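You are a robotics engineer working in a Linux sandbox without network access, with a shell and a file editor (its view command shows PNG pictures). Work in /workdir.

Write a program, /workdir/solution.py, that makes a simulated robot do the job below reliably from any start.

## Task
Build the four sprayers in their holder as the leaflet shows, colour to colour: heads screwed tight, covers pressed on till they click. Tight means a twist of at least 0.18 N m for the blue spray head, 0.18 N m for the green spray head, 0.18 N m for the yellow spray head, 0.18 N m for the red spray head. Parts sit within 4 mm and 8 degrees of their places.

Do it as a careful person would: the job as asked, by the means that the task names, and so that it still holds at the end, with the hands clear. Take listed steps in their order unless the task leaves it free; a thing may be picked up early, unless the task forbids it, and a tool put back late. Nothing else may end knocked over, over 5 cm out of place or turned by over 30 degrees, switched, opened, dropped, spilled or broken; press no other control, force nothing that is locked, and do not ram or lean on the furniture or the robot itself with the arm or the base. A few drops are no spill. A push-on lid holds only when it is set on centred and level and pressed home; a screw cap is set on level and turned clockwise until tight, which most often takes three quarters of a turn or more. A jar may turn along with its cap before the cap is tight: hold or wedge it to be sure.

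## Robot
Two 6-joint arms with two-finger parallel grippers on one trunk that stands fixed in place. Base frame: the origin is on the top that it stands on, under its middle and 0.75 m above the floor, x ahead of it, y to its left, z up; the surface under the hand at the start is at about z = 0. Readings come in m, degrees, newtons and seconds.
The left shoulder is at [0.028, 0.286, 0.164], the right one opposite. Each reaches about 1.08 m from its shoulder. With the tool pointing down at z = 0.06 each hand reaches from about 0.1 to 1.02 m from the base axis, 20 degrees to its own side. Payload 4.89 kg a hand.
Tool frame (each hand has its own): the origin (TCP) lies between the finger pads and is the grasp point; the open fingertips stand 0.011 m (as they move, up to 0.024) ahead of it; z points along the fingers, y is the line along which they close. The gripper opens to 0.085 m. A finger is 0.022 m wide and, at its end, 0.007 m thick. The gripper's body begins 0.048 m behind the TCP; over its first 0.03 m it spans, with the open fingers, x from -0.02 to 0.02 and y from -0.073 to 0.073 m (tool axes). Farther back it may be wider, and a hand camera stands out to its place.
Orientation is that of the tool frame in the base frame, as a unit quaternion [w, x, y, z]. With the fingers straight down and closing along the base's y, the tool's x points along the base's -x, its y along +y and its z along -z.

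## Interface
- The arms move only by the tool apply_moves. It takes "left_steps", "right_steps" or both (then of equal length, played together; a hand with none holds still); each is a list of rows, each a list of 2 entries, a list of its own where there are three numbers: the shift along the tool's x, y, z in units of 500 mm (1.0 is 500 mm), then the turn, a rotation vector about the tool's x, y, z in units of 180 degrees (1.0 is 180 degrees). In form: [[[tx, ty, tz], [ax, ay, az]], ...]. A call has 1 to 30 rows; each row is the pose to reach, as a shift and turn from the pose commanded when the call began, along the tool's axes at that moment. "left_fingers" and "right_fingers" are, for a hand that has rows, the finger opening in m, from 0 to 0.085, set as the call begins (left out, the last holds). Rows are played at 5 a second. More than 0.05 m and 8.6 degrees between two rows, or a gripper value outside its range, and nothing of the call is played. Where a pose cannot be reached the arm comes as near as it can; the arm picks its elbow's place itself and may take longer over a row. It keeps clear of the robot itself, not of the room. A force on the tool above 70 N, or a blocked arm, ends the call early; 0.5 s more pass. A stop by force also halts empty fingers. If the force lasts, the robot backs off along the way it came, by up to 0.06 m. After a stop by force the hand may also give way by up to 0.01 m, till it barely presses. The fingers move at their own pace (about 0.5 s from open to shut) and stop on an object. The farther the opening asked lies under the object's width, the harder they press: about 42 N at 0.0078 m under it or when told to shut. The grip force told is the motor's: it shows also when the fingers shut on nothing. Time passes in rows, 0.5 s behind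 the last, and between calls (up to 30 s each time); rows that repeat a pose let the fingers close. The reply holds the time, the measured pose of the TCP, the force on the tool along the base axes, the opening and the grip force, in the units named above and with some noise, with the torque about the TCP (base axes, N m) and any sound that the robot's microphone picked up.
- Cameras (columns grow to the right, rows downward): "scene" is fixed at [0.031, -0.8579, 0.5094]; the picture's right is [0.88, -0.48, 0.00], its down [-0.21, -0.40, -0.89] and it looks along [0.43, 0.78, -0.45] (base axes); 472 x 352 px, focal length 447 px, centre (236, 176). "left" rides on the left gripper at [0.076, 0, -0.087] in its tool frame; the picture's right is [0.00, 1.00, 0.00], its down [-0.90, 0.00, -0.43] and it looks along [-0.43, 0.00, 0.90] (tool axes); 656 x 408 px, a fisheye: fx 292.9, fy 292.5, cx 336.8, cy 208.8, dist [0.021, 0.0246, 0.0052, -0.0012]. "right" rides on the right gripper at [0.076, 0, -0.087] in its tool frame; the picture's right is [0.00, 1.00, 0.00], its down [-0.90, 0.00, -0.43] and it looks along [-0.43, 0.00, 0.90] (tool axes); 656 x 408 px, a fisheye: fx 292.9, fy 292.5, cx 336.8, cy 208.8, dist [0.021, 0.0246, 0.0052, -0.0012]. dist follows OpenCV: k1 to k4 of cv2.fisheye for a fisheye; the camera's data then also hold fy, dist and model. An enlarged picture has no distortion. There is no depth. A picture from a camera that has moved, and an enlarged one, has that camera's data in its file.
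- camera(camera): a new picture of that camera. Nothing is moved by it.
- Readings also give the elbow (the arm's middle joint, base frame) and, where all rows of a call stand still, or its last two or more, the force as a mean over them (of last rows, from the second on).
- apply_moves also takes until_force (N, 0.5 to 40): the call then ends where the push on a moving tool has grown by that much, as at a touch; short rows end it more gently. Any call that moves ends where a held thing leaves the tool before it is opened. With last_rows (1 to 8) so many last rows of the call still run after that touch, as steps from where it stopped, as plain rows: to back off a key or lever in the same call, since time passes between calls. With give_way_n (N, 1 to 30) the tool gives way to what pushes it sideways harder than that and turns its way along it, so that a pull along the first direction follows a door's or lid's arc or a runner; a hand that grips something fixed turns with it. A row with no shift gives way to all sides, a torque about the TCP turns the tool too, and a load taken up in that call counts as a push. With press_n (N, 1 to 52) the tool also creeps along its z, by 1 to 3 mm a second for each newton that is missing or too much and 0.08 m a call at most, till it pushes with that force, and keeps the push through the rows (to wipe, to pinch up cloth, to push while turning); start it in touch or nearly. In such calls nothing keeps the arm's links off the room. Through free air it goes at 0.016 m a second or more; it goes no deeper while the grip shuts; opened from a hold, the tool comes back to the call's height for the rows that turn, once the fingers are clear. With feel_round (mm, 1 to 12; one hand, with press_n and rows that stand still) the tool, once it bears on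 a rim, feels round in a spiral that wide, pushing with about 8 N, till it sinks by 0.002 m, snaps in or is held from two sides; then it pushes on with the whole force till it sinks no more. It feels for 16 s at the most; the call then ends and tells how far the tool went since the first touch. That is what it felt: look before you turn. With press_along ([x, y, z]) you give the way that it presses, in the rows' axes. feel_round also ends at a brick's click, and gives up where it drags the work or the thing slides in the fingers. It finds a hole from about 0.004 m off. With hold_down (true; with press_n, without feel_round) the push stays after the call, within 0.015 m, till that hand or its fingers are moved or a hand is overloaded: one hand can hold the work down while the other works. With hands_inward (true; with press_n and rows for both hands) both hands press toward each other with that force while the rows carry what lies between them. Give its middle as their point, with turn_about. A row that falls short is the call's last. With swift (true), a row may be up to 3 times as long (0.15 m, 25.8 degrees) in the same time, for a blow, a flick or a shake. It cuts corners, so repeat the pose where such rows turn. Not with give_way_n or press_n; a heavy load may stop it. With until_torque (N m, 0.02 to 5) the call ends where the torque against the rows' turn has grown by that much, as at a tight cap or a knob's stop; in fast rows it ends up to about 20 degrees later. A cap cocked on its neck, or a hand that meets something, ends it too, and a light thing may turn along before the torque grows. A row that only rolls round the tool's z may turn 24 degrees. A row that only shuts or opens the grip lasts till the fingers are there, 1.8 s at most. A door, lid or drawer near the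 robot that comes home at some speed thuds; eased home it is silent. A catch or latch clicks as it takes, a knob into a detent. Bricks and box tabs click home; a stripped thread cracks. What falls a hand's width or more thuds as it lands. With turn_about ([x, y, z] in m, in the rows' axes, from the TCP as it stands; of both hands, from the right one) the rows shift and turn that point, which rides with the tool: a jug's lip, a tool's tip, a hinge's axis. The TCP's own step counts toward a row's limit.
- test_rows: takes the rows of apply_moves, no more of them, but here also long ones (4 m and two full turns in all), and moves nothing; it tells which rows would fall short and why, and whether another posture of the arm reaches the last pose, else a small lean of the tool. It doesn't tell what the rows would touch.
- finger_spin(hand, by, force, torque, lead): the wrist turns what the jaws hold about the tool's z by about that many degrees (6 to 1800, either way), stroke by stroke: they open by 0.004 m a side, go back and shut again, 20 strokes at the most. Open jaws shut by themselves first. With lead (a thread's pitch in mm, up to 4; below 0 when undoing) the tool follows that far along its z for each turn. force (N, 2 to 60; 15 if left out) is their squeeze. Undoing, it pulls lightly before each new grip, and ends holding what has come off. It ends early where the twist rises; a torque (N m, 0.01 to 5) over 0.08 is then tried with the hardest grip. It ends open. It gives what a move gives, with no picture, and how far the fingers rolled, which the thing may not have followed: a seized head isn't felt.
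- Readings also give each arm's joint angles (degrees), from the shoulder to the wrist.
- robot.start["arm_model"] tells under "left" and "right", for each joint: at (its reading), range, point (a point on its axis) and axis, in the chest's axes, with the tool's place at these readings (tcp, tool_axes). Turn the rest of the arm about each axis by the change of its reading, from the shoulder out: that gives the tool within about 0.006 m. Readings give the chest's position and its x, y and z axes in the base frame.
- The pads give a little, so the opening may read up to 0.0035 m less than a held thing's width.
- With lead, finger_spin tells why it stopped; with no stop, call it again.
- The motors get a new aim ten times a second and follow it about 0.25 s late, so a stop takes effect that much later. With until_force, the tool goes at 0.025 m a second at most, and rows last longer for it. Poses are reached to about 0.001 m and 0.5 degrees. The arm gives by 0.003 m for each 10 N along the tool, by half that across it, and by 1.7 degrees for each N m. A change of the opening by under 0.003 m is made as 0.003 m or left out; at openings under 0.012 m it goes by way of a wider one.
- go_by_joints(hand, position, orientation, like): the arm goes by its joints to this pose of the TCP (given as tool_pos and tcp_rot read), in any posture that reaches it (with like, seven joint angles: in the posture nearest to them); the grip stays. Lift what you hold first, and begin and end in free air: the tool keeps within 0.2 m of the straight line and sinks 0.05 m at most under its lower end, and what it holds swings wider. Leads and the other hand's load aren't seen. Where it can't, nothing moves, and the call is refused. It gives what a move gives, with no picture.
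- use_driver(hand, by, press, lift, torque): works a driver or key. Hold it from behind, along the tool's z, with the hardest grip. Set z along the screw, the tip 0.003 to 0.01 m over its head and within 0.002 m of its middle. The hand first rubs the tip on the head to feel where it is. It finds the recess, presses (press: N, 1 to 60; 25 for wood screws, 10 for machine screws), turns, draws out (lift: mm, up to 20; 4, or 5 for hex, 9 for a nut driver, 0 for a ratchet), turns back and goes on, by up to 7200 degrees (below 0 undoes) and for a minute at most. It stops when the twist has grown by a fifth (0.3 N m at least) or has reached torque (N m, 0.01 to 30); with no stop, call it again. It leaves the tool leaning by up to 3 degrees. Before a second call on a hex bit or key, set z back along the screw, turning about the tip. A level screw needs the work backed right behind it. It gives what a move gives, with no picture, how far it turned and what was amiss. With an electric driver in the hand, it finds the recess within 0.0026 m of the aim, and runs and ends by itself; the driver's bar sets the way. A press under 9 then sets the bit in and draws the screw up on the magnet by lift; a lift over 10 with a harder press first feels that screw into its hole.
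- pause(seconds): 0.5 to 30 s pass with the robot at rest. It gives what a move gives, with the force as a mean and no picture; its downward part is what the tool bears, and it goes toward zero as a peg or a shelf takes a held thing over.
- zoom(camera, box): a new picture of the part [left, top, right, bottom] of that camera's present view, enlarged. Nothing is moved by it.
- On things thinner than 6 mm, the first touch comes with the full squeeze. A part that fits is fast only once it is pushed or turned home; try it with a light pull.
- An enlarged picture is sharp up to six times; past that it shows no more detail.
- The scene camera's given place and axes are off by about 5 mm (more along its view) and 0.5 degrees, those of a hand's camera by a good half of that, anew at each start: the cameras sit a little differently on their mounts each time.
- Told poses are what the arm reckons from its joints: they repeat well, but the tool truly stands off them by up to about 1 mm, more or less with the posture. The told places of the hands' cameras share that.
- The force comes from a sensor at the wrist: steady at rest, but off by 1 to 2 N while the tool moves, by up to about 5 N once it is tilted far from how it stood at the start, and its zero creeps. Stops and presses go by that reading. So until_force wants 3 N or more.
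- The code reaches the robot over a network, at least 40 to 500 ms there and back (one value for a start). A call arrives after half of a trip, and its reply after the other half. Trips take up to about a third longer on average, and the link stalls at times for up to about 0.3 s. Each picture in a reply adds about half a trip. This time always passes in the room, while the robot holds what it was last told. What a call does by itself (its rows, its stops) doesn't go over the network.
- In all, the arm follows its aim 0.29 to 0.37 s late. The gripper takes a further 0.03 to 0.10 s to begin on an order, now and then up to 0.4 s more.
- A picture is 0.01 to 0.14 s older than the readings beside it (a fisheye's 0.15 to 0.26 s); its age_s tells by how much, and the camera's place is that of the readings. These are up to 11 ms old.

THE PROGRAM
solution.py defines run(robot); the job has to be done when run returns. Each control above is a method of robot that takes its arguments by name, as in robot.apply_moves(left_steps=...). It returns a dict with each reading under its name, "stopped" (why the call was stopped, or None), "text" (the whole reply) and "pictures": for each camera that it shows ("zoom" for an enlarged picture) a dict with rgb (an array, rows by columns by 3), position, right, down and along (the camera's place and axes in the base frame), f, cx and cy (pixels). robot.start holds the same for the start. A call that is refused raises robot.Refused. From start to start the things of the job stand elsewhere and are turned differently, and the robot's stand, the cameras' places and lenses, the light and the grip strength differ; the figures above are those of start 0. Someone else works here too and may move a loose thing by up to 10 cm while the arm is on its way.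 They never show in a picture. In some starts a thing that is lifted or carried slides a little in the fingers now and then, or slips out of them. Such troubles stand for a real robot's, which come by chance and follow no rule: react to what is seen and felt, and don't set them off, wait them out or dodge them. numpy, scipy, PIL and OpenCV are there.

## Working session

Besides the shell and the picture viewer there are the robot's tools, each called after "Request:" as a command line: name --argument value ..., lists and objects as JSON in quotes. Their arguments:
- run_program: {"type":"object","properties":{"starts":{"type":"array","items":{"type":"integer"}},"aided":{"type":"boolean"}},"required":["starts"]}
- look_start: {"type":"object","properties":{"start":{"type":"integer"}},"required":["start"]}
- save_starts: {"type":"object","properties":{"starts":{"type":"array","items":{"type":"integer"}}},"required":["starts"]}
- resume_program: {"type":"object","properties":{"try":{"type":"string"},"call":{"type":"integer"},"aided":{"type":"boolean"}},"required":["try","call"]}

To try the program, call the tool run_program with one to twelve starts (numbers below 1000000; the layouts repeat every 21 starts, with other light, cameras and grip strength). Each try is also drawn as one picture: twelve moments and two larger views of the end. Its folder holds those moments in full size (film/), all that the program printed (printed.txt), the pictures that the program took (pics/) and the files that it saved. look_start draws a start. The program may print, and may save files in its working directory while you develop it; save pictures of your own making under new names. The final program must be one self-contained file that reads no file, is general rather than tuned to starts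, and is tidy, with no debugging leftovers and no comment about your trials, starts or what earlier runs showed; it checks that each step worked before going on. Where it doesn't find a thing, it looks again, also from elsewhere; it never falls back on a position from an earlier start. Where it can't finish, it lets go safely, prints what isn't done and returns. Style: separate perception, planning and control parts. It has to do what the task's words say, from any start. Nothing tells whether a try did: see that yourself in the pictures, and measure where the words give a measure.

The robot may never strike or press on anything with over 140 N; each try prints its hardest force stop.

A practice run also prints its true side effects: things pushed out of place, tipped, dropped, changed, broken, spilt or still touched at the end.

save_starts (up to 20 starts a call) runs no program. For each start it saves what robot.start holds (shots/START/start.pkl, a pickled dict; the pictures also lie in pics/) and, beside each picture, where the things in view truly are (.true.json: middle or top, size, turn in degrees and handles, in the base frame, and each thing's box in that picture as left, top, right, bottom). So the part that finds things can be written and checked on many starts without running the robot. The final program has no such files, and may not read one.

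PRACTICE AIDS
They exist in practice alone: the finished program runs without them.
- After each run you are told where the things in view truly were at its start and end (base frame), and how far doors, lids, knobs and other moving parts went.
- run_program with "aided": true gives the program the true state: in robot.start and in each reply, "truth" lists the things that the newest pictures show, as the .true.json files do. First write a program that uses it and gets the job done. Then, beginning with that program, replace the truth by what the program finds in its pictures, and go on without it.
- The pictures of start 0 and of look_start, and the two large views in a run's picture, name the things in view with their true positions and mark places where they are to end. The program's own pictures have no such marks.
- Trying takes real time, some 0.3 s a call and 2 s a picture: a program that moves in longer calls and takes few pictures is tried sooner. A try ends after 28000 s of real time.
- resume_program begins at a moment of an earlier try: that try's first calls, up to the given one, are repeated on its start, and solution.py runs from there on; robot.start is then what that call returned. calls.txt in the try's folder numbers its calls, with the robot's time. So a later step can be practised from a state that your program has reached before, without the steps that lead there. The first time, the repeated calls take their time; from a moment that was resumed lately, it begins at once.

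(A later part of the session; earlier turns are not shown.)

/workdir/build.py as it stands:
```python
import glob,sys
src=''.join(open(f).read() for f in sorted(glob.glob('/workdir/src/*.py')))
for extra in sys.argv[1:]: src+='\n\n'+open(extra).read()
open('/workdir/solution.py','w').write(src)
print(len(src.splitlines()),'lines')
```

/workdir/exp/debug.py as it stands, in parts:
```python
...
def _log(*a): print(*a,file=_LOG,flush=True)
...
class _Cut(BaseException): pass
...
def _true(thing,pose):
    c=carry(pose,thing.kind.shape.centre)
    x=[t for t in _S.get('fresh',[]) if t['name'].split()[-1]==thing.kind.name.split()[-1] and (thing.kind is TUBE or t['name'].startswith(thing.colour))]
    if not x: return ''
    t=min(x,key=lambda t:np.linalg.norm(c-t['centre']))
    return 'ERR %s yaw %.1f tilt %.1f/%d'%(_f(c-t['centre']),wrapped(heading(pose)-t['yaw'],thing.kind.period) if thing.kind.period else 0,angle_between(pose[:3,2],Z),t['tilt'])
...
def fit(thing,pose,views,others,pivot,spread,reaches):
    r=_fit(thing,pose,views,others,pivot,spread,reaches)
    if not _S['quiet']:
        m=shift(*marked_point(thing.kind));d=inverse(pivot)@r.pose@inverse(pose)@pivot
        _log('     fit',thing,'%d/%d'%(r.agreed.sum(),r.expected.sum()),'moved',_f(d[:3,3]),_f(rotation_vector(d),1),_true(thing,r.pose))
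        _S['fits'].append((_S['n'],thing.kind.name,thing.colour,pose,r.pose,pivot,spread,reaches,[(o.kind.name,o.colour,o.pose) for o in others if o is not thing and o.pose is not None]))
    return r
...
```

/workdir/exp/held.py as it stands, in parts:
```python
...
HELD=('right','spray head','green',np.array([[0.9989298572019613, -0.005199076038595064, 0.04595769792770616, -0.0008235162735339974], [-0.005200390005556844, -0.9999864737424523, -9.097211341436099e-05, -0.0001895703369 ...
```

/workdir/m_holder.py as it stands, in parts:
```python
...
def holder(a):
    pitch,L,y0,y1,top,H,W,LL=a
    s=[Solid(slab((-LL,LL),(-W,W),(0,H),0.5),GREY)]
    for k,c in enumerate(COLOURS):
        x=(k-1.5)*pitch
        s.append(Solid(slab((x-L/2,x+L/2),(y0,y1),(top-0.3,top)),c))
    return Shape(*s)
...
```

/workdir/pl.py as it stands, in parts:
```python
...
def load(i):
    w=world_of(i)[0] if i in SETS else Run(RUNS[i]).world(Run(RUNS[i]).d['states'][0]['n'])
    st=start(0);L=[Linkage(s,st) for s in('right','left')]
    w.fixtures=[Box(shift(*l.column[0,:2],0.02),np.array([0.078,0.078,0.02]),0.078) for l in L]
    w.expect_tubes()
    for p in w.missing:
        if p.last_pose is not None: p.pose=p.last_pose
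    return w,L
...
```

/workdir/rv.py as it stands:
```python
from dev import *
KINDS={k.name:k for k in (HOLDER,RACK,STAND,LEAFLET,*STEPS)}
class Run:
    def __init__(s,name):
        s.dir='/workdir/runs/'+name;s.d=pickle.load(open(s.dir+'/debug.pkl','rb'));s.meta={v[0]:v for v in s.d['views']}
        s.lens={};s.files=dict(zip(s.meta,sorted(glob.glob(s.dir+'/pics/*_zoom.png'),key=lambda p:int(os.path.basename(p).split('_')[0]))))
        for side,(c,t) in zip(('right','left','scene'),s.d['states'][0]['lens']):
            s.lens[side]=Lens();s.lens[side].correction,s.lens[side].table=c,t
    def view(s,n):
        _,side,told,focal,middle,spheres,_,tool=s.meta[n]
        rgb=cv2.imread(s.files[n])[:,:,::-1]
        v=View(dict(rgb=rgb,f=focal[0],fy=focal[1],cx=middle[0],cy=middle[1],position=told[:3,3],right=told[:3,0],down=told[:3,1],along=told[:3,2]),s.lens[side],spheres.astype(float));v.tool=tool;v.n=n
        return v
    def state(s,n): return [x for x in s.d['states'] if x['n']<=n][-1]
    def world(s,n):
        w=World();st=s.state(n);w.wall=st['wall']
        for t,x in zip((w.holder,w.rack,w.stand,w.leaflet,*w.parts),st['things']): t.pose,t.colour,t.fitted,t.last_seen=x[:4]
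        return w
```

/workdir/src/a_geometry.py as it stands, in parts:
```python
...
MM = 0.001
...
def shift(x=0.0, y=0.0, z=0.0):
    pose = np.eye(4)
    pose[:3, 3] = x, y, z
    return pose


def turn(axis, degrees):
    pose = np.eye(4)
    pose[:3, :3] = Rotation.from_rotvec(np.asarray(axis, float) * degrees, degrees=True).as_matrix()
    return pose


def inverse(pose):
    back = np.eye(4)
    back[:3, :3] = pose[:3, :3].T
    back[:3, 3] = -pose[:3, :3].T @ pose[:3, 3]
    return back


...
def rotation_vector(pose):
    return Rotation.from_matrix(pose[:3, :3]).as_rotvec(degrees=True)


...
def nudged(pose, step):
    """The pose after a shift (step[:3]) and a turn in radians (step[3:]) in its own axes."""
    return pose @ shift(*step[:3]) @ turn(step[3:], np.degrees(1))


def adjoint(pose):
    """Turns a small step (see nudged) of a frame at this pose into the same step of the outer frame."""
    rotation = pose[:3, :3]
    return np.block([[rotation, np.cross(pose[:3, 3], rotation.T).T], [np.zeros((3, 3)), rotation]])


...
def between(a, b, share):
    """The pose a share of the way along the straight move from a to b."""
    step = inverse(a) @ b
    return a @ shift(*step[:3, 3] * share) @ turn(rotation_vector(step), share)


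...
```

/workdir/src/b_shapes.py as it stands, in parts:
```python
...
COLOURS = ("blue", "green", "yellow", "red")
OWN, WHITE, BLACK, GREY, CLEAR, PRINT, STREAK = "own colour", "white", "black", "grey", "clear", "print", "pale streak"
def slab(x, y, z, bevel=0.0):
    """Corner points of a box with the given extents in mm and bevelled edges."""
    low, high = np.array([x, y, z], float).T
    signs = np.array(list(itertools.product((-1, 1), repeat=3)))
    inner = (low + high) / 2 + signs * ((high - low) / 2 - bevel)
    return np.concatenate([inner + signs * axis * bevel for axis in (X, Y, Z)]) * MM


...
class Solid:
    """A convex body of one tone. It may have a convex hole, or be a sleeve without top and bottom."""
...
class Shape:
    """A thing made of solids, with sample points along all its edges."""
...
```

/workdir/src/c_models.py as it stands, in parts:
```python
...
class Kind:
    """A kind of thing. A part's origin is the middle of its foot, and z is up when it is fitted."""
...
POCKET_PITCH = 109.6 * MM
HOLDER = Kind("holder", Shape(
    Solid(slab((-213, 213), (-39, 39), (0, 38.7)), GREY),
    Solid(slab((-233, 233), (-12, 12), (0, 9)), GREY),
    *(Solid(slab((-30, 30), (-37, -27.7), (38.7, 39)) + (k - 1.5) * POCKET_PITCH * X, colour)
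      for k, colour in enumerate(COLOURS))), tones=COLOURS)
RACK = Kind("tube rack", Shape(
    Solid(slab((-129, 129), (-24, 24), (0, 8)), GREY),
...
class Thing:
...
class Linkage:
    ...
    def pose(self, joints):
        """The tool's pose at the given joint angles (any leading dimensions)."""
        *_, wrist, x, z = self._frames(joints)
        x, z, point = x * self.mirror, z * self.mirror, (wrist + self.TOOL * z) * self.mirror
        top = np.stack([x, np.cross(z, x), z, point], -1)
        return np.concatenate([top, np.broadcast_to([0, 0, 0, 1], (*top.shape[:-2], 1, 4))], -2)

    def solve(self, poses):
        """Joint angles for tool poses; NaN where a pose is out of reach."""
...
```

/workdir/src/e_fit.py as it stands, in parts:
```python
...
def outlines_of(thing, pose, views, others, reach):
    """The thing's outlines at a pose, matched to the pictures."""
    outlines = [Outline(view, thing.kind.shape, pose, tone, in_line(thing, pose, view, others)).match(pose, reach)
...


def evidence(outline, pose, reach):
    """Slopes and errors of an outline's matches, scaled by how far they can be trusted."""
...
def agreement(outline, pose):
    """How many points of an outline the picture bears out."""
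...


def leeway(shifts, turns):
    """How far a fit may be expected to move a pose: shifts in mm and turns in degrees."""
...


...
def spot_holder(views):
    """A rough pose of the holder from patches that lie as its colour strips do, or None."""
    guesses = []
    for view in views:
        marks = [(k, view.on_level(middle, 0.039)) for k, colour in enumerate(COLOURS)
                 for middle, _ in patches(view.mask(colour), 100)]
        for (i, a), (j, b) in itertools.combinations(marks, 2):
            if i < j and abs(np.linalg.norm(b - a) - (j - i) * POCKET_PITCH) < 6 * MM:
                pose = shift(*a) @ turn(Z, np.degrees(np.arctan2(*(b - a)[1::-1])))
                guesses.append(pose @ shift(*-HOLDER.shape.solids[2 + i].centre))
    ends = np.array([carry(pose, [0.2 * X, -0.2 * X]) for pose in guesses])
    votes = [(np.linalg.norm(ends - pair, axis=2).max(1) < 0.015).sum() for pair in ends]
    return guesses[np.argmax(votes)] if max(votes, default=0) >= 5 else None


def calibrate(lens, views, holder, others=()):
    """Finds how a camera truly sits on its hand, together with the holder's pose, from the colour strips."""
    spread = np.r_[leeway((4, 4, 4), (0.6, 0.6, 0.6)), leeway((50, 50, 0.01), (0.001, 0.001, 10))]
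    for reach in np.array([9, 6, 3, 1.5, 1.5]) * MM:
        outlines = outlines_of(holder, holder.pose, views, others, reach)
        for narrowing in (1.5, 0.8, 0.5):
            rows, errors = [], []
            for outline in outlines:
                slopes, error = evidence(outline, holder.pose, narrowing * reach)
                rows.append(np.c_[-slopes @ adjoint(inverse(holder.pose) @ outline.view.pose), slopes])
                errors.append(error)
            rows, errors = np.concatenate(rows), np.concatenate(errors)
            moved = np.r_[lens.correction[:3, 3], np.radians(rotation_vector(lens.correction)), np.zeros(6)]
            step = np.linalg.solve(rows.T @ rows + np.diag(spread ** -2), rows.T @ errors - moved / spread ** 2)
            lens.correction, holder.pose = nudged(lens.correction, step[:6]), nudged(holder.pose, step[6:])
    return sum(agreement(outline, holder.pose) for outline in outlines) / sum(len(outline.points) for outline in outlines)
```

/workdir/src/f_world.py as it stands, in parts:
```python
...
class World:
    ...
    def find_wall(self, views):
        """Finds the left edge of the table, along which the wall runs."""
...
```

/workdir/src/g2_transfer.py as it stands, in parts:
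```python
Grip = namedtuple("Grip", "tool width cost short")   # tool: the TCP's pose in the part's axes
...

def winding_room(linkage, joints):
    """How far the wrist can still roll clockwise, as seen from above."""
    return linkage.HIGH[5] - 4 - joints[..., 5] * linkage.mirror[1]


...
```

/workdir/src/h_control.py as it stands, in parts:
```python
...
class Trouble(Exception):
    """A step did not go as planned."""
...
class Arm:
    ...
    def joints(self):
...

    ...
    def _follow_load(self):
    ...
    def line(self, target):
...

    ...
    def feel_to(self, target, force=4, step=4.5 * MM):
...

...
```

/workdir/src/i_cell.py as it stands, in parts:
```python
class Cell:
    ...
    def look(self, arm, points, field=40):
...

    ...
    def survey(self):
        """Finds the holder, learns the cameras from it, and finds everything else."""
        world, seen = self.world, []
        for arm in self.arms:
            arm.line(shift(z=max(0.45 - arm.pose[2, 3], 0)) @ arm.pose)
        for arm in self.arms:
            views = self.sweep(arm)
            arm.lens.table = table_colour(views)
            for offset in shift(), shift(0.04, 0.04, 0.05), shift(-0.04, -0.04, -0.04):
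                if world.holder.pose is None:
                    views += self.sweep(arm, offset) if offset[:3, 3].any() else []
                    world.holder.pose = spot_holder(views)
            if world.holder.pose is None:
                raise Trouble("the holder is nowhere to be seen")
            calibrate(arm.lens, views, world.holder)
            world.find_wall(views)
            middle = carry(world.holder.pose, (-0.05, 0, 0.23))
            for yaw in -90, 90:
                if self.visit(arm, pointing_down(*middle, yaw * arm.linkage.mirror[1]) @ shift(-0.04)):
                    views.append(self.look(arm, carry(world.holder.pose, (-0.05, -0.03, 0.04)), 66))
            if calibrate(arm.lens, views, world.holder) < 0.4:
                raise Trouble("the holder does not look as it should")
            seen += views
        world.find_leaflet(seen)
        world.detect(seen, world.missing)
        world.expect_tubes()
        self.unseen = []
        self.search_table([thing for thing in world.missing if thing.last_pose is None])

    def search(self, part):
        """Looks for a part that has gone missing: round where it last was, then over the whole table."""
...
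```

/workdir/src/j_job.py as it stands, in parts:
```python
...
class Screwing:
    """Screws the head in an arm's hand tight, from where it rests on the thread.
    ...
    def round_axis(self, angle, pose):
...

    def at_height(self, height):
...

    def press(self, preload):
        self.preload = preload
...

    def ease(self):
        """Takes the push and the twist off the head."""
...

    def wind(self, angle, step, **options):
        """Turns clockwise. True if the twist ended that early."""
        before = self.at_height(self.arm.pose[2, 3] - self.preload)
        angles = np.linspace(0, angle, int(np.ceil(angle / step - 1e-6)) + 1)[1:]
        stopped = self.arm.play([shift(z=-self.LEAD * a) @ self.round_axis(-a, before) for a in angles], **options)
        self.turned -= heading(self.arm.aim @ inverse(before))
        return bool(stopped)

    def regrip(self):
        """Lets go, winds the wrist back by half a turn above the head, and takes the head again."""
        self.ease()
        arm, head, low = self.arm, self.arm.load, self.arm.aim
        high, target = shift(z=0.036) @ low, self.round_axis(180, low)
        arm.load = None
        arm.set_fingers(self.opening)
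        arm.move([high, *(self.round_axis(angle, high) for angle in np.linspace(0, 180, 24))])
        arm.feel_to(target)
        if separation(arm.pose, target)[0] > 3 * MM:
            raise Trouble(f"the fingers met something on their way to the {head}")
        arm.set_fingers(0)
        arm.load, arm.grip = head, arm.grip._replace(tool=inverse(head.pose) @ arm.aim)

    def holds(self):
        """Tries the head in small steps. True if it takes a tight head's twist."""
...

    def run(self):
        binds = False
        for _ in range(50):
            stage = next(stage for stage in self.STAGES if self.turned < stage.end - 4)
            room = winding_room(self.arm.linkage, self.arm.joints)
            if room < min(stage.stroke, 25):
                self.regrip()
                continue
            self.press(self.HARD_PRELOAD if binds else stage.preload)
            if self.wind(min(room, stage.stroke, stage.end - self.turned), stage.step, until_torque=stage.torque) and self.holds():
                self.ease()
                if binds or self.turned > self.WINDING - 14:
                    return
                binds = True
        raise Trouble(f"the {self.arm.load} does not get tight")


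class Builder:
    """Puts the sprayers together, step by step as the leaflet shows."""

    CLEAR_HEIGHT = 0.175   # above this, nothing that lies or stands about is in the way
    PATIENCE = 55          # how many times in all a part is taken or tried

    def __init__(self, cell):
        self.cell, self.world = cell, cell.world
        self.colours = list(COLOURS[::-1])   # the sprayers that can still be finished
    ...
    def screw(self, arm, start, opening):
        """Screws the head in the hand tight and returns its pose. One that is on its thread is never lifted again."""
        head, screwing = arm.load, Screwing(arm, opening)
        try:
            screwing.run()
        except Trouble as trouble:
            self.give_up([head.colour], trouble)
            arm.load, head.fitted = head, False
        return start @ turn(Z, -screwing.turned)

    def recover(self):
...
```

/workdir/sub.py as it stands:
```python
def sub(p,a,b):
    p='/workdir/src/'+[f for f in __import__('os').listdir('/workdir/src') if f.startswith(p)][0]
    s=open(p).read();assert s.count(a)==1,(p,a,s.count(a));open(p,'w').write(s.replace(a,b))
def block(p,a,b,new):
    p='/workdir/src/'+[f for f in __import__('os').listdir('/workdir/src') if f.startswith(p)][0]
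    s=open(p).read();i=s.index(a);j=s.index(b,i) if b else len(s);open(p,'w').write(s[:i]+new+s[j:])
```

```bash
cd /workdir; cat > t.py <<'E'
from rv import *
STRIPS=Kind("strips",Shape(*HOLDER.shape.solids[2:]),tones=COLOURS)
def cal(lens,views,holder,ws,wr):
    spread=np.r_[leeway((4,4,4),(0.6,0.6,0.6)),leeway((50,50,0.01),(0.001,0.001,10)),np.tile(leeway([ws]*3,[wr]*3),len(views))]
    moved=np.zeros(len(spread));moved[:6]=np.r_[lens.correction[:3,3],np.radians(rotation_vector(lens.correction))]
    for reach in np.array([9,6,3,1.5,1.5])*MM:
        outlines=outlines_of(holder,holder.pose,views,(),reach)
        for narrowing in (1.5,0.8,0.5):
            rows,errors=[],[]
            for outline in outlines:
                slopes,error=evidence(outline,holder.pose,narrowing*reach)
                camera=-slopes@adjoint(inverse(holder.pose)@outline.view.pose)
                rows.append(np.c_[camera,slopes,np.kron([v is outline.view for v in views],camera)]);errors.append(error)
            rows,errors=np.concatenate(rows),np.concatenate(errors)
            step=np.linalg.solve(rows.T@rows+np.diag(spread**-2),rows.T@errors-moved/spread**2);moved+=step
            lens.correction,holder.pose=nudged(lens.correction,step[:6]),nudged(holder.pose,step[6:12])
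            for v,s in zip(views,step[12:].reshape(-1,6)): v.told=nudged(v.told,s)
    return moved
res={}
for name in sorted(glob.glob('runs/045_start*')):
  R=Run(name[5:]);L=open(R.dir+'/log.txt').read().split('\n');old={s:R.lens[s].correction.copy() for s in('right','left')}
  held={'right':[],'left':[]}
  import re
  for i,l in enumerate(L):
    if 'inhand' in l and ('ring' in l or 'cover' in l):
        n=int(re.search(r'#(\d+)',L[i-3]).group(1));f=[x for x in R.d['fits'] if x[0]==n][0];held[R.meta[n][1]].append((R.view(n),Thing(KINDS[f[1]],f[2],f[3])))
  def inhand(side):
    d=[]
    for v,p in held[side][:5]:
        pv=v.tool@shift(z=0.018);r=fit(p,p.pose,[v],(),pv,leeway((3,3,5),(0.01,0.01,0.01)),(9,6,3,1.5,0.8));d.append((inverse(pv)@r.pose@inverse(p.pose)@pv)[:3,3]*1000)
    return np.median(d,0) if d else np.full(3,np.nan)
  out={s:'' for s in old}
  for s in old: x=inhand(s);res.setdefault('old',[]).append(x);out[s]+=' old z %.1f %s'%(old[s][2,3]*1000,np.round(x,1))
  for ws,wr in (0.6,0.08),(1,0.2):
    h=Thing(STRIPS)
    for side in 'right','left':
      R.lens[side].correction=np.eye(4)
      views=[R.view(n) for n in [n for n in R.meta if R.meta[n][1]==side][:10]]
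      if h.pose is None: h.pose=spot_holder(views[:8])
      cal(R.lens[side],views,h,ws,wr);x=inhand(side);res.setdefault((ws,wr),[]).append(x)
      out[side]+=' | z %.1f %s y %.1f'%(R.lens[side].correction[2,3]*1000,np.round(x,1),h.pose[1,3]*1000)
  for s in out: print(name[14:],s[0],out[s])
for k,v in res.items(): print(k,np.nanmean(v,0).round(2),np.nanstd(v,0).round(2))
E
OMP_NUM_THREADS=1 python t.py | sed 's/\[ /[/g; s/  */ /g'
```

```text
26 r old z 4.9 [-0.7 -0. -0. ] | z 5.3 [-0.3 0.4 0.5] y -70.6 | z 5.3 [-0.4 0.3 0.4] y -70.9
26 l old z 4.6 [0.2 0.1 -0.3] | z 5.1 [0.4 0.3 0.3] y -69.5 | z 5.2 [0.5 0.3 0.5] y -69.5
27 r old z 3.6 [-0.6 -0.4 -0.6] | z 3.9 [-0.1 0.3 -0.2] y -70.7 | z 3.8 [-0.2 0.4 -0.3] y -71.0
27 l old z -5.1 [0.1 0.1 -0.5] | z -3.9 [0.1 0.3 0.9] y -69.6 | z -3.6 [0.1 0.2 1.2] y -69.6
29 r old z 1.7 [-0.3 -0.1 -1.1] | z 2.6 [-0.1 0.6 -0.1] y -20.2 | z 2.6 [-0.1 0.7 -0.1] y -20.5
29 l old z 0.9 [-0.6 0.2 0.8] | z 1.3 [-0.5 0.2 1.2] y -19.1 | z 1.5 [-0.6 0.1 1.4] y -19.2
30 r old z 2.1 [-1. -0.2 0.8] | z 1.9 [-0.1 0.3 0.6] y -69.5 | z 1.9 [-0.4 0.3 0.6] y -69.9
30 l old z 2.8 [0.5 -0.5 0.3] | z 3.3 [0.7 -0.3 1. ] y -69.5 | z 3.5 [0.8 -0.3 1.2] y -69.5
33 r old z 5.7 [0.4 0.6 0.5] | z 6.3 [0.7 0.9 1.2] y -20.6 | z 6.2 [0.7 0.9 1.1] y -21.0
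33 l old z -1.4 [-0.1 -0.3 0.3] | z -0.9 [0.2 -0.4 1. ] y -19.7 | z -0.7 [0.3 -0.4 1.1] y -19.7
49 r old z 7.5 [-0. -0.2 1.1] | z 7.3 [0.2 0.1 0.9] y -19.6 | z 7.1 [0.3 0.1 0.8] y -19.9
49 l old z -0.0 [-0.3 0.5 -0.6] | z 0.6 [-0.1 0.6 0.1] y -19.5 | z 0.6 [-0. 0.6 0.1] y -19.5
55 r old z -4.3 [1.4 0.4 -4.7] | z -1.1 [1.3 0.4 -1.1] y 79.1 | z -0.8 [1.5 0.6 -0.8] y 79.1
55 l old z 4.7 [0. 0.3 0.1] | z 5.0 [-0.1 0.3 0.3] y 81.2 | z 5.0 [-0.1 0.3 0.3] y 81.2
56 r old z -3.1 [-0.3 -0.2 0.2] | z -2.7 [0.1 0.5 0.7] y -70.6 | z -2.7 [-0.1 0.5 0.7] y -70.9
56 l old z 1.0 [-0.2 -0.3 -0.6] | z 1.1 [0.5 0.1 -0.3] y -69.3 | z 1.3 [0.5 0. -0.1] y -69.3
57 r old z 0.4 [0.1 0.2 -0.9] | z 1.3 [0.3 0.5 0.1] y -21.2 | z 1.3 [0.3 0.6 0.1] y -21.3
57 l old z -0.8 [-0.1 0.2 0.9] | z -1.0 [0.3 0.6 0.8] y -20.1 | z -0.8 [0.3 0.6 1.1] y -20.3
58 r old z 3.0 [-0.1 0.3 0.2] | z 2.9 [0.2 0.8 0.3] y -20.6 | z 2.9 [0.2 0.9 0.2] y -20.8
58 l old z -5.5 [-0.1 -0.3 0.2] | z -5.0 [0.1 -0.3 0.8] y -19.6 | z -4.8 [0.1 -0.2 1. ] y -19.6
59 r old z 1.9 [0.4 -0.5 0. ] | z 2.5 [0.6 0.1 0.8] y -69.7 | z 2.5 [0.5 0.1 0.8] y -70.0
59 l old z -0.8 [-0.5 -0.4 -0.2] | z -0.7 [-0. 0.2 0.1] y -68.8 | z -0.5 [0.1 0.2 0.4] y -68.9
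60 r old z -4.4 [-0.3 0.2 -0.2] | z -3.9 [-0.1 0.2 0.5] y -20.3 | z -3.8 [-0.2 0.1 0.5] y -20.5
60 l old z 2.3 [-0.5 0.4 0.3] | z 2.6 [-0.1 0.6 0.7] y -19.7 | z 2.7 [-0.2 0.4 0.8] y -19.6
old [-0.1 -0. -0.17] [0.49 0.33 1.1 ]
(0.6, 0.08) [0.18 0.3 0.47] [0.39 0.31 0.54]
(1, 0.2) [0.16 0.3 0.54] [0.45 0.34 0.53]
```

```bash
cd /workdir; cat > t2.py <<'E'
from sub import *
block('c_','HOLDER = Kind("holder"','RACK = Kind','''STRIPS = Kind("colour strips", Shape(*(Solid(slab((-30, 30), (-37, -27.7), (38.7, 39)) + (k - 1.5) * POCKET_PITCH * X, colour)
                                       for k, colour in enumerate(COLOURS))), tones=COLOURS)
HOLDER = Kind("holder", Shape(
    Solid(slab((-213, 213), (-39, 39), (0, 38.7)), GREY), Solid(slab((-233, 233), (-12, 12), (0, 9)), GREY),
    *STRIPS.shape.solids), tones=COLOURS)
''')
sub('e_','HOLDER.shape.solids[2 + i].centre','STRIPS.shape.solids[i].centre')
block('e_','def calibrate(',None,'''def calibrate(lens, views, pose):
    """Finds how a camera truly sits on its hand, together with the holder's pose, from the colour strips.

    In each view the arm may also stand a little off its told pose. Returns the holder's pose and how
    much of the strips' outlines the pictures bear out.
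    """
    spread = np.r_[leeway((4, 4, 4), (0.6, 0.6, 0.6)), leeway((50, 50, 0.01), (0.001, 0.001, 10)),
                   np.tile(leeway((0.6, 0.6, 0.6), (0.08, 0.08, 0.08)), len(views))]
    moved, lens.correction, told = np.zeros(len(spread)), np.eye(4), [view.told for view in views]
    for reach in np.array([9, 6, 3, 1.5, 1.5]) * MM:
        outlines = outlines_of(Thing(STRIPS), pose, views, (), reach)
        for narrowing in (1.5, 0.8, 0.5) if outlines else ():
            rows, errors = [], []
            for outline in outlines:
                slopes, error = evidence(outline, pose, narrowing * reach)
                camera = -slopes @ adjoint(inverse(pose) @ outline.view.pose)
                rows.append(np.c_[camera, slopes, np.kron([view is outline.view for view in views], camera)])
                errors.append(error)
            rows, errors = np.concatenate(rows), np.concatenate(errors)
            step = np.linalg.solve(rows.T @ rows + np.diag(spread ** -2), rows.T @ errors - moved / spread ** 2)
            moved += step
            lens.correction, pose = nudged(lens.correction, step[:6]), nudged(pose, step[6:12])
            for view, place, offset in zip(views, told, moved[12:].reshape(-1, 6)):
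                view.told = nudged(place, offset)
    return pose, sum(agreement(outline, pose) for outline in outlines) / max(sum(len(outline.points) for outline in outlines), 1)
''')
sub('i_','''        world, seen = self.world, []
''','''        world, seen, findings = self.world, [], []
''')
sub('i_','''            calibrate(arm.lens, views, world.holder)
            world.find_wall(views)
''','''            world.find_wall(views)
''')
sub('i_','''            if calibrate(arm.lens, views, world.holder) < 0.4:
                raise Trouble("the holder does not look as it should")
            seen += views
''','''            pose, borne_out = calibrate(arm.lens, views, world.holder.pose)
            if borne_out < 0.4:
                raise Trouble("the holder does not look as it should")
            findings.append(pose)
            world.holder.pose = between(findings[0], pose, 0.5)
            seen += views
''')
E
python t2.py; sed -n '/def find_wall/,$p' src/f_world.py; sed -n '/def survey/,/def search(/p' src/i_cell.py
```

```text
    def find_wall(self, views):
        """Finds the left edge of the table, along which the wall runs."""
        across = self.holder.pose[1, 3] + np.arange(0.42, 0.9, 0.003)
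        grid = np.stack(np.meshgrid(np.linspace(0.15, 0.6, 24), across, 0), -1)[:, :, 0]
        grey, counts = np.zeros((2, len(across)))
        for view in views:
            pixels = view.project(grid)
            shown = view.shows(pixels)
            grey += (membership(GREY, view.sample(GREY, pixels)) * shown).sum(1)
            counts += shown.sum(1)
        beyond = (grey > 0.5 * counts) | (counts < 10)
        self.wall = max(self.wall, across[np.argmax(beyond) if beyond.any() else -1] + 0.012)
    def survey(self):
        """Finds the holder, learns the cameras from it, and finds everything else."""
        world, seen, findings = self.world, [], []
        for arm in self.arms:
            arm.line(shift(z=max(0.45 - arm.pose[2, 3], 0)) @ arm.pose)
        for arm in self.arms:
            views = self.sweep(arm)
            arm.lens.table = table_colour(views)
            for offset in shift(), shift(0.04, 0.04, 0.05), shift(-0.04, -0.04, -0.04):
                if world.holder.pose is None:
                    views += self.sweep(arm, offset) if offset[:3, 3].any() else []
                    world.holder.pose = spot_holder(views)
            if world.holder.pose is None:
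                raise Trouble("the holder is nowhere to be seen")
            world.find_wall(views)
            middle = carry(world.holder.pose, (-0.05, 0, 0.23))
            for yaw in -90, 90:
                if self.visit(arm, pointing_down(*middle, yaw * arm.linkage.mirror[1]) @ shift(-0.04)):
                    views.append(self.look(arm, carry(world.holder.pose, (-0.05, -0.03, 0.04)), 66))
            pose, borne_out = calibrate(arm.lens, views, world.holder.pose)
            if borne_out < 0.4:
                raise Trouble("the holder does not look as it should")
            findings.append(pose)
            world.holder.pose = between(findings[0], pose, 0.5)
            seen += views
        world.find_leaflet(seen)
        world.detect(seen, world.missing)
        world.expect_tubes()
        self.unseen = []
        self.search_table([thing for thing in world.missing if thing.last_pose is None])

    def search(self, part):
```

```bash
cd /workdir; cat > t2.py <<'E'
from sub import *
sub('i_','''            world.find_wall(views)
''','''            calibrate(arm.lens, views, world.holder.pose)
            world.find_wall(views)
''')
# head: firm seating, and a second go where the thread caught late
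sub('g2','''def winding_room(linkage, joints):
    """How far the wrist can still roll clockwise, as seen from above."""
    return linkage.HIGH[5] - 4 - joints[..., 5] * linkage.mirror[1]
''','''def winding_room(linkage, joints, sense=1):
    """How far the wrist can still roll clockwise, as seen from above, or with a sense of -1 the other way."""
    return linkage.HIGH[5] - 4 - joints[..., 5] * linkage.mirror[1] * sense
''')
sub('j_','''        angles = np.linspace(0, angle, int(np.ceil(angle / step - 1e-6)) + 1)[1:]''','''        angles = np.linspace(0, angle, int(np.ceil(abs(angle) / step - 1e-6)) + 1)[1:]''')
sub('j_','''    def regrip(self):''','''    def regrip(self, sense=1):''')
sub('j_','''self.round_axis(180, low)''','''self.round_axis(180 * sense, low)''')
sub('j_','''np.linspace(0, 180, 24))])''','''np.linspace(0, 180 * sense, 24))])''')
block('j_','''    def run(self):
        binds''','class Builder','''    def level(self):
        """Presses the head down on the neck, so that it sits level and the thread catches at once."""
        self.arm.feel_to(shift(z=-0.012) @ self.arm.aim, 12, MM)
        self.top = self.arm.pose[2, 3]

    def tighten(self):
        binds = False
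        for _ in range(50):
            stage = next(stage for stage in self.STAGES if self.turned < stage.end - 4)
            room = winding_room(self.arm.linkage, self.arm.joints)
            if room < min(stage.stroke, 25):
                self.regrip()
                continue
            self.press(self.HARD_PRELOAD if binds else stage.preload)
            if self.wind(min(room, stage.stroke, stage.end - self.turned), stage.step, until_torque=stage.torque) and self.holds():
                self.ease()
                if binds or self.turned > self.WINDING - 14:
                    return
                binds = True
        raise Trouble(f"the {self.arm.load} does not get tight")

    def undo(self):
        """Turns the head back off its thread, until it faces as it did at first."""
        self.preload = 0
        while self.turned > 0.5:
            room = winding_room(self.arm.linkage, self.arm.joints, -1)
            self.regrip(-1) if room < 25 else self.wind(-min(room, 165, self.turned), 8)
        self.arm.line(self.at_height(self.top + 4 * MM))

    def run(self):
        """A head whose thread has caught late ends up facing the wrong way, and gets a second go."""
        self.level()
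        self.tighten()
        if self.turned > self.WINDING + 9:
            self.undo()
            self.level()
            self.tighten()


''')
E
python t2.py; cat sub.py; cat > exp/z1.py <<'E'
def _body(b,arm):
    s=Screwing(arm,0.044);s.turned=921.7;s.top=0.1994;s.axis=shift(0.3440,-0.0153)
    s.undo();b.cell.look(arm,arm.load.corners,34);_log(_true(arm.load,arm.load.pose));s.level();s.tighten();print('turned',s.turned)
def _build(self):
    self.cell.survey();arm=self.cell.arms[HELD[0]=='left']
    part=next(p for p in self.world.parts if p.kind.name==HELD[1] and p.colour==HELD[2])
    arm.load=part;arm.grip=Grip(*[None]*len(Grip._fields))._replace(tool=HELD[3],width=arm.opening,short=0);arm._follow_load()
    _body(self,arm);raise _Cut()
Builder.build=_build
E
python build.py exp/debug.py exp/held.py exp/z1.py
```

```text
def sub(p,a,b):
    p='/workdir/src/'+[f for f in __import__('os').listdir('/workdir/src') if f.startswith(p)][0]
    s=open(p).read();assert s.count(a)==1,(p,a,s.count(a));open(p,'w').write(s.replace(a,b))
def block(p,a,b,new):
    p='/workdir/src/'+[f for f in __import__('os').listdir('/workdir/src') if f.startswith(p)][0]
    s=open(p).read();i=s.index(a);j=s.index(b,i) if b else len(s);open(p,'w').write(s[:i]+new+s[j:])
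2548 lines
```

Request:
resume_program --try "045_start59" --call 430 --aided true

```text
start 59: the program ran to its end; ended at 922 s after 2 calls; force stops 0; side effects: none; picture: runs/047_start59/film.png
truly, at the start (base frame, m): blue label bottle middle [0.454, -0.078, 0.073], turned 172.0 degrees; blue neck ring middle [0.266, -0.174, 0.006], turned 17.0 degrees; dip tube middle [0.267, -0.38, 0.083], turned -90.0 degrees; green label bottle middle [0.145, 0.106, 0.073], turned -58.0 degrees; green neck ring middle [0.475, -0.204, 0.006], turned -90.0 degrees; dip tube middle [0.336, -0.38, 0.083], turned -90.0 degrees; yellow label bottle middle [0.4, -0.471, 0.073], turned -166.0 degrees; yellow neck ring middle [0.231, -0.095, 0.006], turned -123.0 degrees; dip tube middle [0.403, -0.38, 0.083], turned -90.0 degrees; red label bottle middle [0.411, -0.233, 0.073], turned 86.0 degrees; red neck ring middle [0.261, -0.279, 0.006], turned -149.0 degrees; dip tube middle [0.472, -0.381, 0.083], turned -90.0 degrees; blue spray head middle [0.407, 0.401, 0.029], turned -160.0 degrees; blue pump cover middle [0.463, 0.098, 0.008], turned -177.0 degrees; green spray head middle [0.149, 0.25, 0.029], turned -78.0 degrees; green pump cover middle [0.307, 0.323, 0.008], turned 171.0 degrees
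truly, at the end (base frame, m): blue label bottle middle [0.345, 0.096, 0.079], turned -90.0 degrees; blue neck ring middle [0.344, 0.095, 0.128], turned 121.0 degrees; dip tube middle [0.346, 0.095, 0.091], turned -49.0 degrees; green label bottle middle [0.343, -0.016, 0.08], turned -90.0 degrees; green neck ring middle [0.339, -0.02, 0.129], turned -55.0 degrees; dip tube middle [0.345, -0.125, 0.091], turned -35.0 degrees; yellow label bottle middle [0.345, -0.126, 0.079], turned -90.0 degrees; yellow neck ring middle [0.345, -0.124, 0.128], turned -124.0 degrees; dip tube middle [0.344, -0.235, 0.091], turned -81.0 degrees; red label bottle middle [0.345, -0.235, 0.079], turned 88.0 degrees; red neck ring middle [0.346, -0.235, 0.128], turned -113.0 degrees; blue spray head middle [0.407, 0.401, 0.029], turned -160.0 degrees; blue pump cover middle [0.463, 0.098, 0.008], turned -177.0 degrees; green spray head middle [0.329, -0.016, 0.164], turned 162.0 degrees; green pump cover middle [0.307, 0.323, 0.008], turned 171.0 degrees; yellow spray head middle [0.634, 0.252, 0.029], turned -162.0 degrees
Stopped: the green spray head has slipped.
Not fitted: blue spray head, green spray head, yellow spray head, blue pump cover, green pump cover, yellow pump cover, red pump cover.
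calls 316 cpu 1
```

```bash
cd /workdir; cat runs/047_start59/log.txt | cut -c1-220; grep -n "apply_moves" runs/045_start59/calls.txt | sed -n '1p' | cut -c1-200; sed -n '429,432p' runs/045_start59/calls.txt | cut -c1-200
```

```text
  #315 t920 r 21  [344.4 -10.5 194.3] yaw 89.5 F [3.2 2.9 -0.8] Tz 0.02 w 0.0 26 q -49 row 15 (right hand): the held thing left the tool  
  #316 t922 r 2  [343.8 -11.7 229.4] yaw 89.1 F [0.4 -0.3 -0.6] Tz 0.00 w 0.0 26 q -49   
1:1 1.4 s apply_moves
429 914.7 s apply_moves
430 916.5 s apply_moves
431 917.7 s apply_moves
432 918.9 s apply_moves
```

```bash
cd /workdir; ls runs/047_start59 runs/047_start59/film; python - <<'E'
import cv2,glob,numpy as np
f=sorted(glob.glob('runs/047_start59/film/*.png'));print([cv2.imread(x).shape for x in f][:3],len(f))
E
```

```text
runs/047_start59:
calls.txt
debug.pkl
film
film.png
log.txt
printed.txt
solution.py

runs/047_start59/film:
00_780s.png
01_780s.png
02_821s.png
03_821s.png
04_821s.png
05_871s.png
06_871s.png
07_920s.png
08_920s.png
09_920s.png
10_922s.png
11_922s.png
[(400, 640, 3), (400, 640, 3), (400, 640, 3)] 12
```

View /workdir/runs/047_start59/film.png

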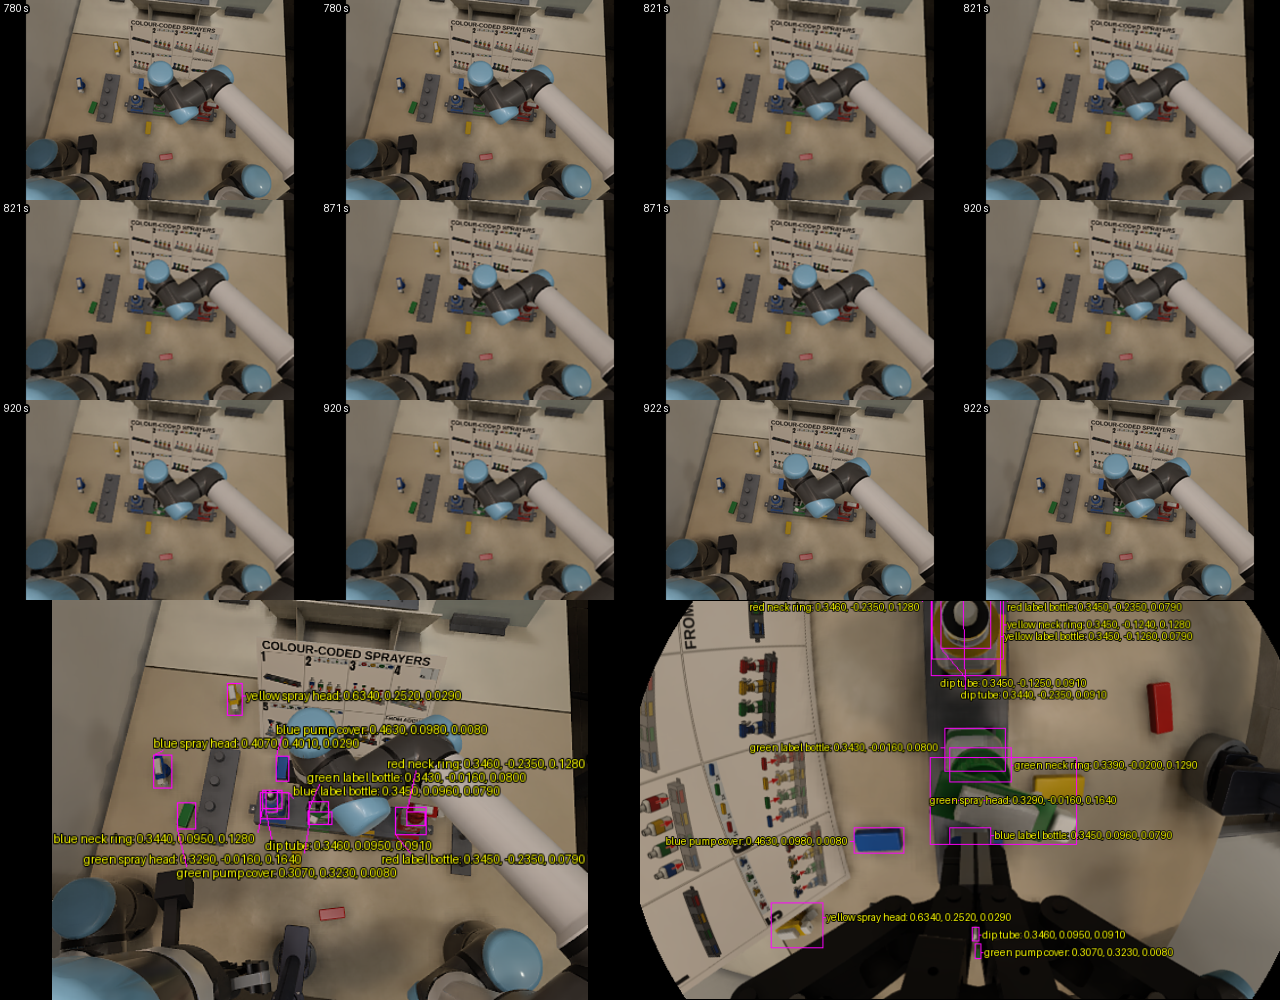

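```bash
cd /workdir; cat > t2.py <<'E'
from sub import *
sub('g2','''def winding_room(linkage, joints, sense=1):
    """How far the wrist can still roll clockwise, as seen from above, or with a sense of -1 the other way."""
    return linkage.HIGH[5] - 4 - joints[..., 5] * linkage.mirror[1] * sense
''','''def winding_room(linkage, joints):
    """How far the wrist can still roll clockwise, as seen from above."""
    return linkage.HIGH[5] - 4 - joints[..., 5] * linkage.mirror[1]
''')
sub('j_','abs(angle) / step','angle / step')
sub('j_','''    def regrip(self, sense=1):''','''    def regrip(self):''')
sub('j_','''self.round_axis(180 * sense, low)''','''self.round_axis(180, low)''')
sub('j_','''np.linspace(0, 180 * sense, 24))])''','''np.linspace(0, 180, 24))])''')
block('j_','''    def undo(self):''','class Builder','\n')
sub('j_','''    def tighten(self):
        binds = False
''','''    def run(self):
        self.level()
        binds = False
''')
sub('j_','''        return start @ turn(Z, -screwing.turned)
''','''        if screwing.turned > Screwing.WINDING + 10:
            print(f"The thread of the {head} has caught late, so it faces askew.")
        return start @ turn(Z, -screwing.turned)
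''')
E
python t2.py; sed -n '/def holds/,/class Builder/p' src/j_job.py; grep -E "^-- (DROP|searched|flipped|lowered .* cover|pick .* cover)|GIVE UP|TROUBLE" runs/045_start49/log.txt | cut -c1-170 | tail -32
```

```text
    def holds(self):
        """Tries the head in small steps. True if it takes a tight head's twist."""
        self.press(max(self.preload, self.STAGES[-1].preload))
        for _ in range(5):
            self.wind(0.6, 0.6)
            if self.twist > self.TIGHT:
                return True
        return False

    def level(self):
        """Presses the head down on the neck, so that it sits level and the thread catches at once."""
        self.arm.feel_to(shift(z=-0.012) @ self.arm.aim, 12, MM)
        self.top = self.arm.pose[2, 3]

    def run(self):
        self.level()
        binds = False
        for _ in range(50):
            stage = next(stage for stage in self.STAGES if self.turned < stage.end - 4)
            room = winding_room(self.arm.linkage, self.arm.joints)
            if room < min(stage.stroke, 25):
                self.regrip()
                continue
            self.press(self.HARD_PRELOAD if binds else stage.preload)
            if self.wind(min(room, stage.stroke, stage.end - self.turned), stage.step, until_torque=stage.torque) and self.holds():
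                self.ease()
                if binds or self.turned > self.WINDING - 14:
                    return
                binds = True
        raise Trouble(f"the {self.arm.load} does not get tight")


class Builder:
-- lowered green pump cover False calls 15 at [1.7 1.0 50.0] seat [0.0 0.0 0.0]
-- lowered green pump cover False calls 39 at [3.4 2.1 50.0] seat [0.0 0.0 0.0]
!! TROUBLE the green pump cover does not go onto its seat
-- pick green pump cover [160 100 8] right cost 1.1 slant 0 w 26 open 46 release 46 to [294.3 32.1 181.2]
-- lowered green pump cover False calls 15 at [-1.7 -1.1 50.0] seat [0.0 0.0 0.0]
-- lowered green pump cover False calls 39 at [-3.4 -2.1 50.0] seat [0.0 0.0 0.0]
!! TROUBLE the green pump cover does not go onto its seat
-- pick green pump cover [540 -360 8] right cost 5.5 slant 0 w 26 open 46 release 46 to [295.1 31.6 181.2]
-- lowered green pump cover False calls 15 at [-1.7 -1.1 50.0] seat [0.0 0.0 0.0]
-- lowered green pump cover False calls 39 at [-3.3 -2.2 50.0] seat [0.0 0.0 0.0]
!! TROUBLE the green pump cover does not go onto its seat
-- pick green pump cover [160 100 8] left cost 2.0 slant 0 w 26 open 46 release 46 to [295.0 31.7 181.2]
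-- lowered green pump cover False calls 15 at [-1.7 -1.1 50.0] seat [0.0 0.0 0.0]
-- lowered green pump cover False calls 39 at [-3.3 -2.2 50.0] seat [0.0 0.0 0.0]
!! TROUBLE the green pump cover does not go onto its seat
-- pick green pump cover [540 280 8] left cost 0.9 slant 0 w 26 open 46 release 46 to [296.7 31.5 181.2]
-- lowered green pump cover False calls 15 at [1.7 1.1 50.0] seat [0.0 0.0 0.0]
-- lowered green pump cover False calls 39 at [3.3 2.2 50.0] seat [0.0 0.0 0.0]
!! TROUBLE the green pump cover does not go onto its seat
-- pick green pump cover [540 280 8] left cost 5.7 slant 0 w 26 open 46 release 46 to [296.4 32.1 181.2]
-- lowered green pump cover False calls 15 at [-1.7 -1.1 50.0] seat [0.0 0.0 0.0]
-- lowered green pump cover False calls 39 at [-3.3 -2.2 50.0] seat [0.0 0.0 0.0]
!! TROUBLE the green pump cover does not go onto its seat
-- pick green pump cover [540 280 8] left cost 5.9 slant 0 w 26 open 46 release 46 to [296.5 31.4 181.2]
-- lowered green pump cover False calls 15 at [1.7 1.1 50.0] seat [0.0 0.0 0.0]
-- lowered green pump cover False calls 39 at [3.3 2.2 50.0] seat [0.0 0.0 0.0]
!! TROUBLE the green pump cover does not go onto its seat
-- pick yellow pump cover [184 401 8] right cost 5.3 slant 30 w 61 open 81 release 81 to [540.0 -360.0 -0.0]
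-- pick yellow pump cover [540 -360 8] right cost 0.6 slant 0 w 26 open 46 release 46 to [295.7 -79.7 181.2]
-- lowered yellow pump cover True calls 3 at [0.0 0.0 -2.6] seat [0.0 0.0 0.0]
-- pick green pump cover [540 280 8] left cost 0.2 slant 0 w 26 open 46 release 46 to [180.0 0.0 -0.0]
-- pick green pump cover [180 0 8] right cost 5.6 slant 0 w 26 open 46 release 46 to [296.1 32.0 181.2]
```

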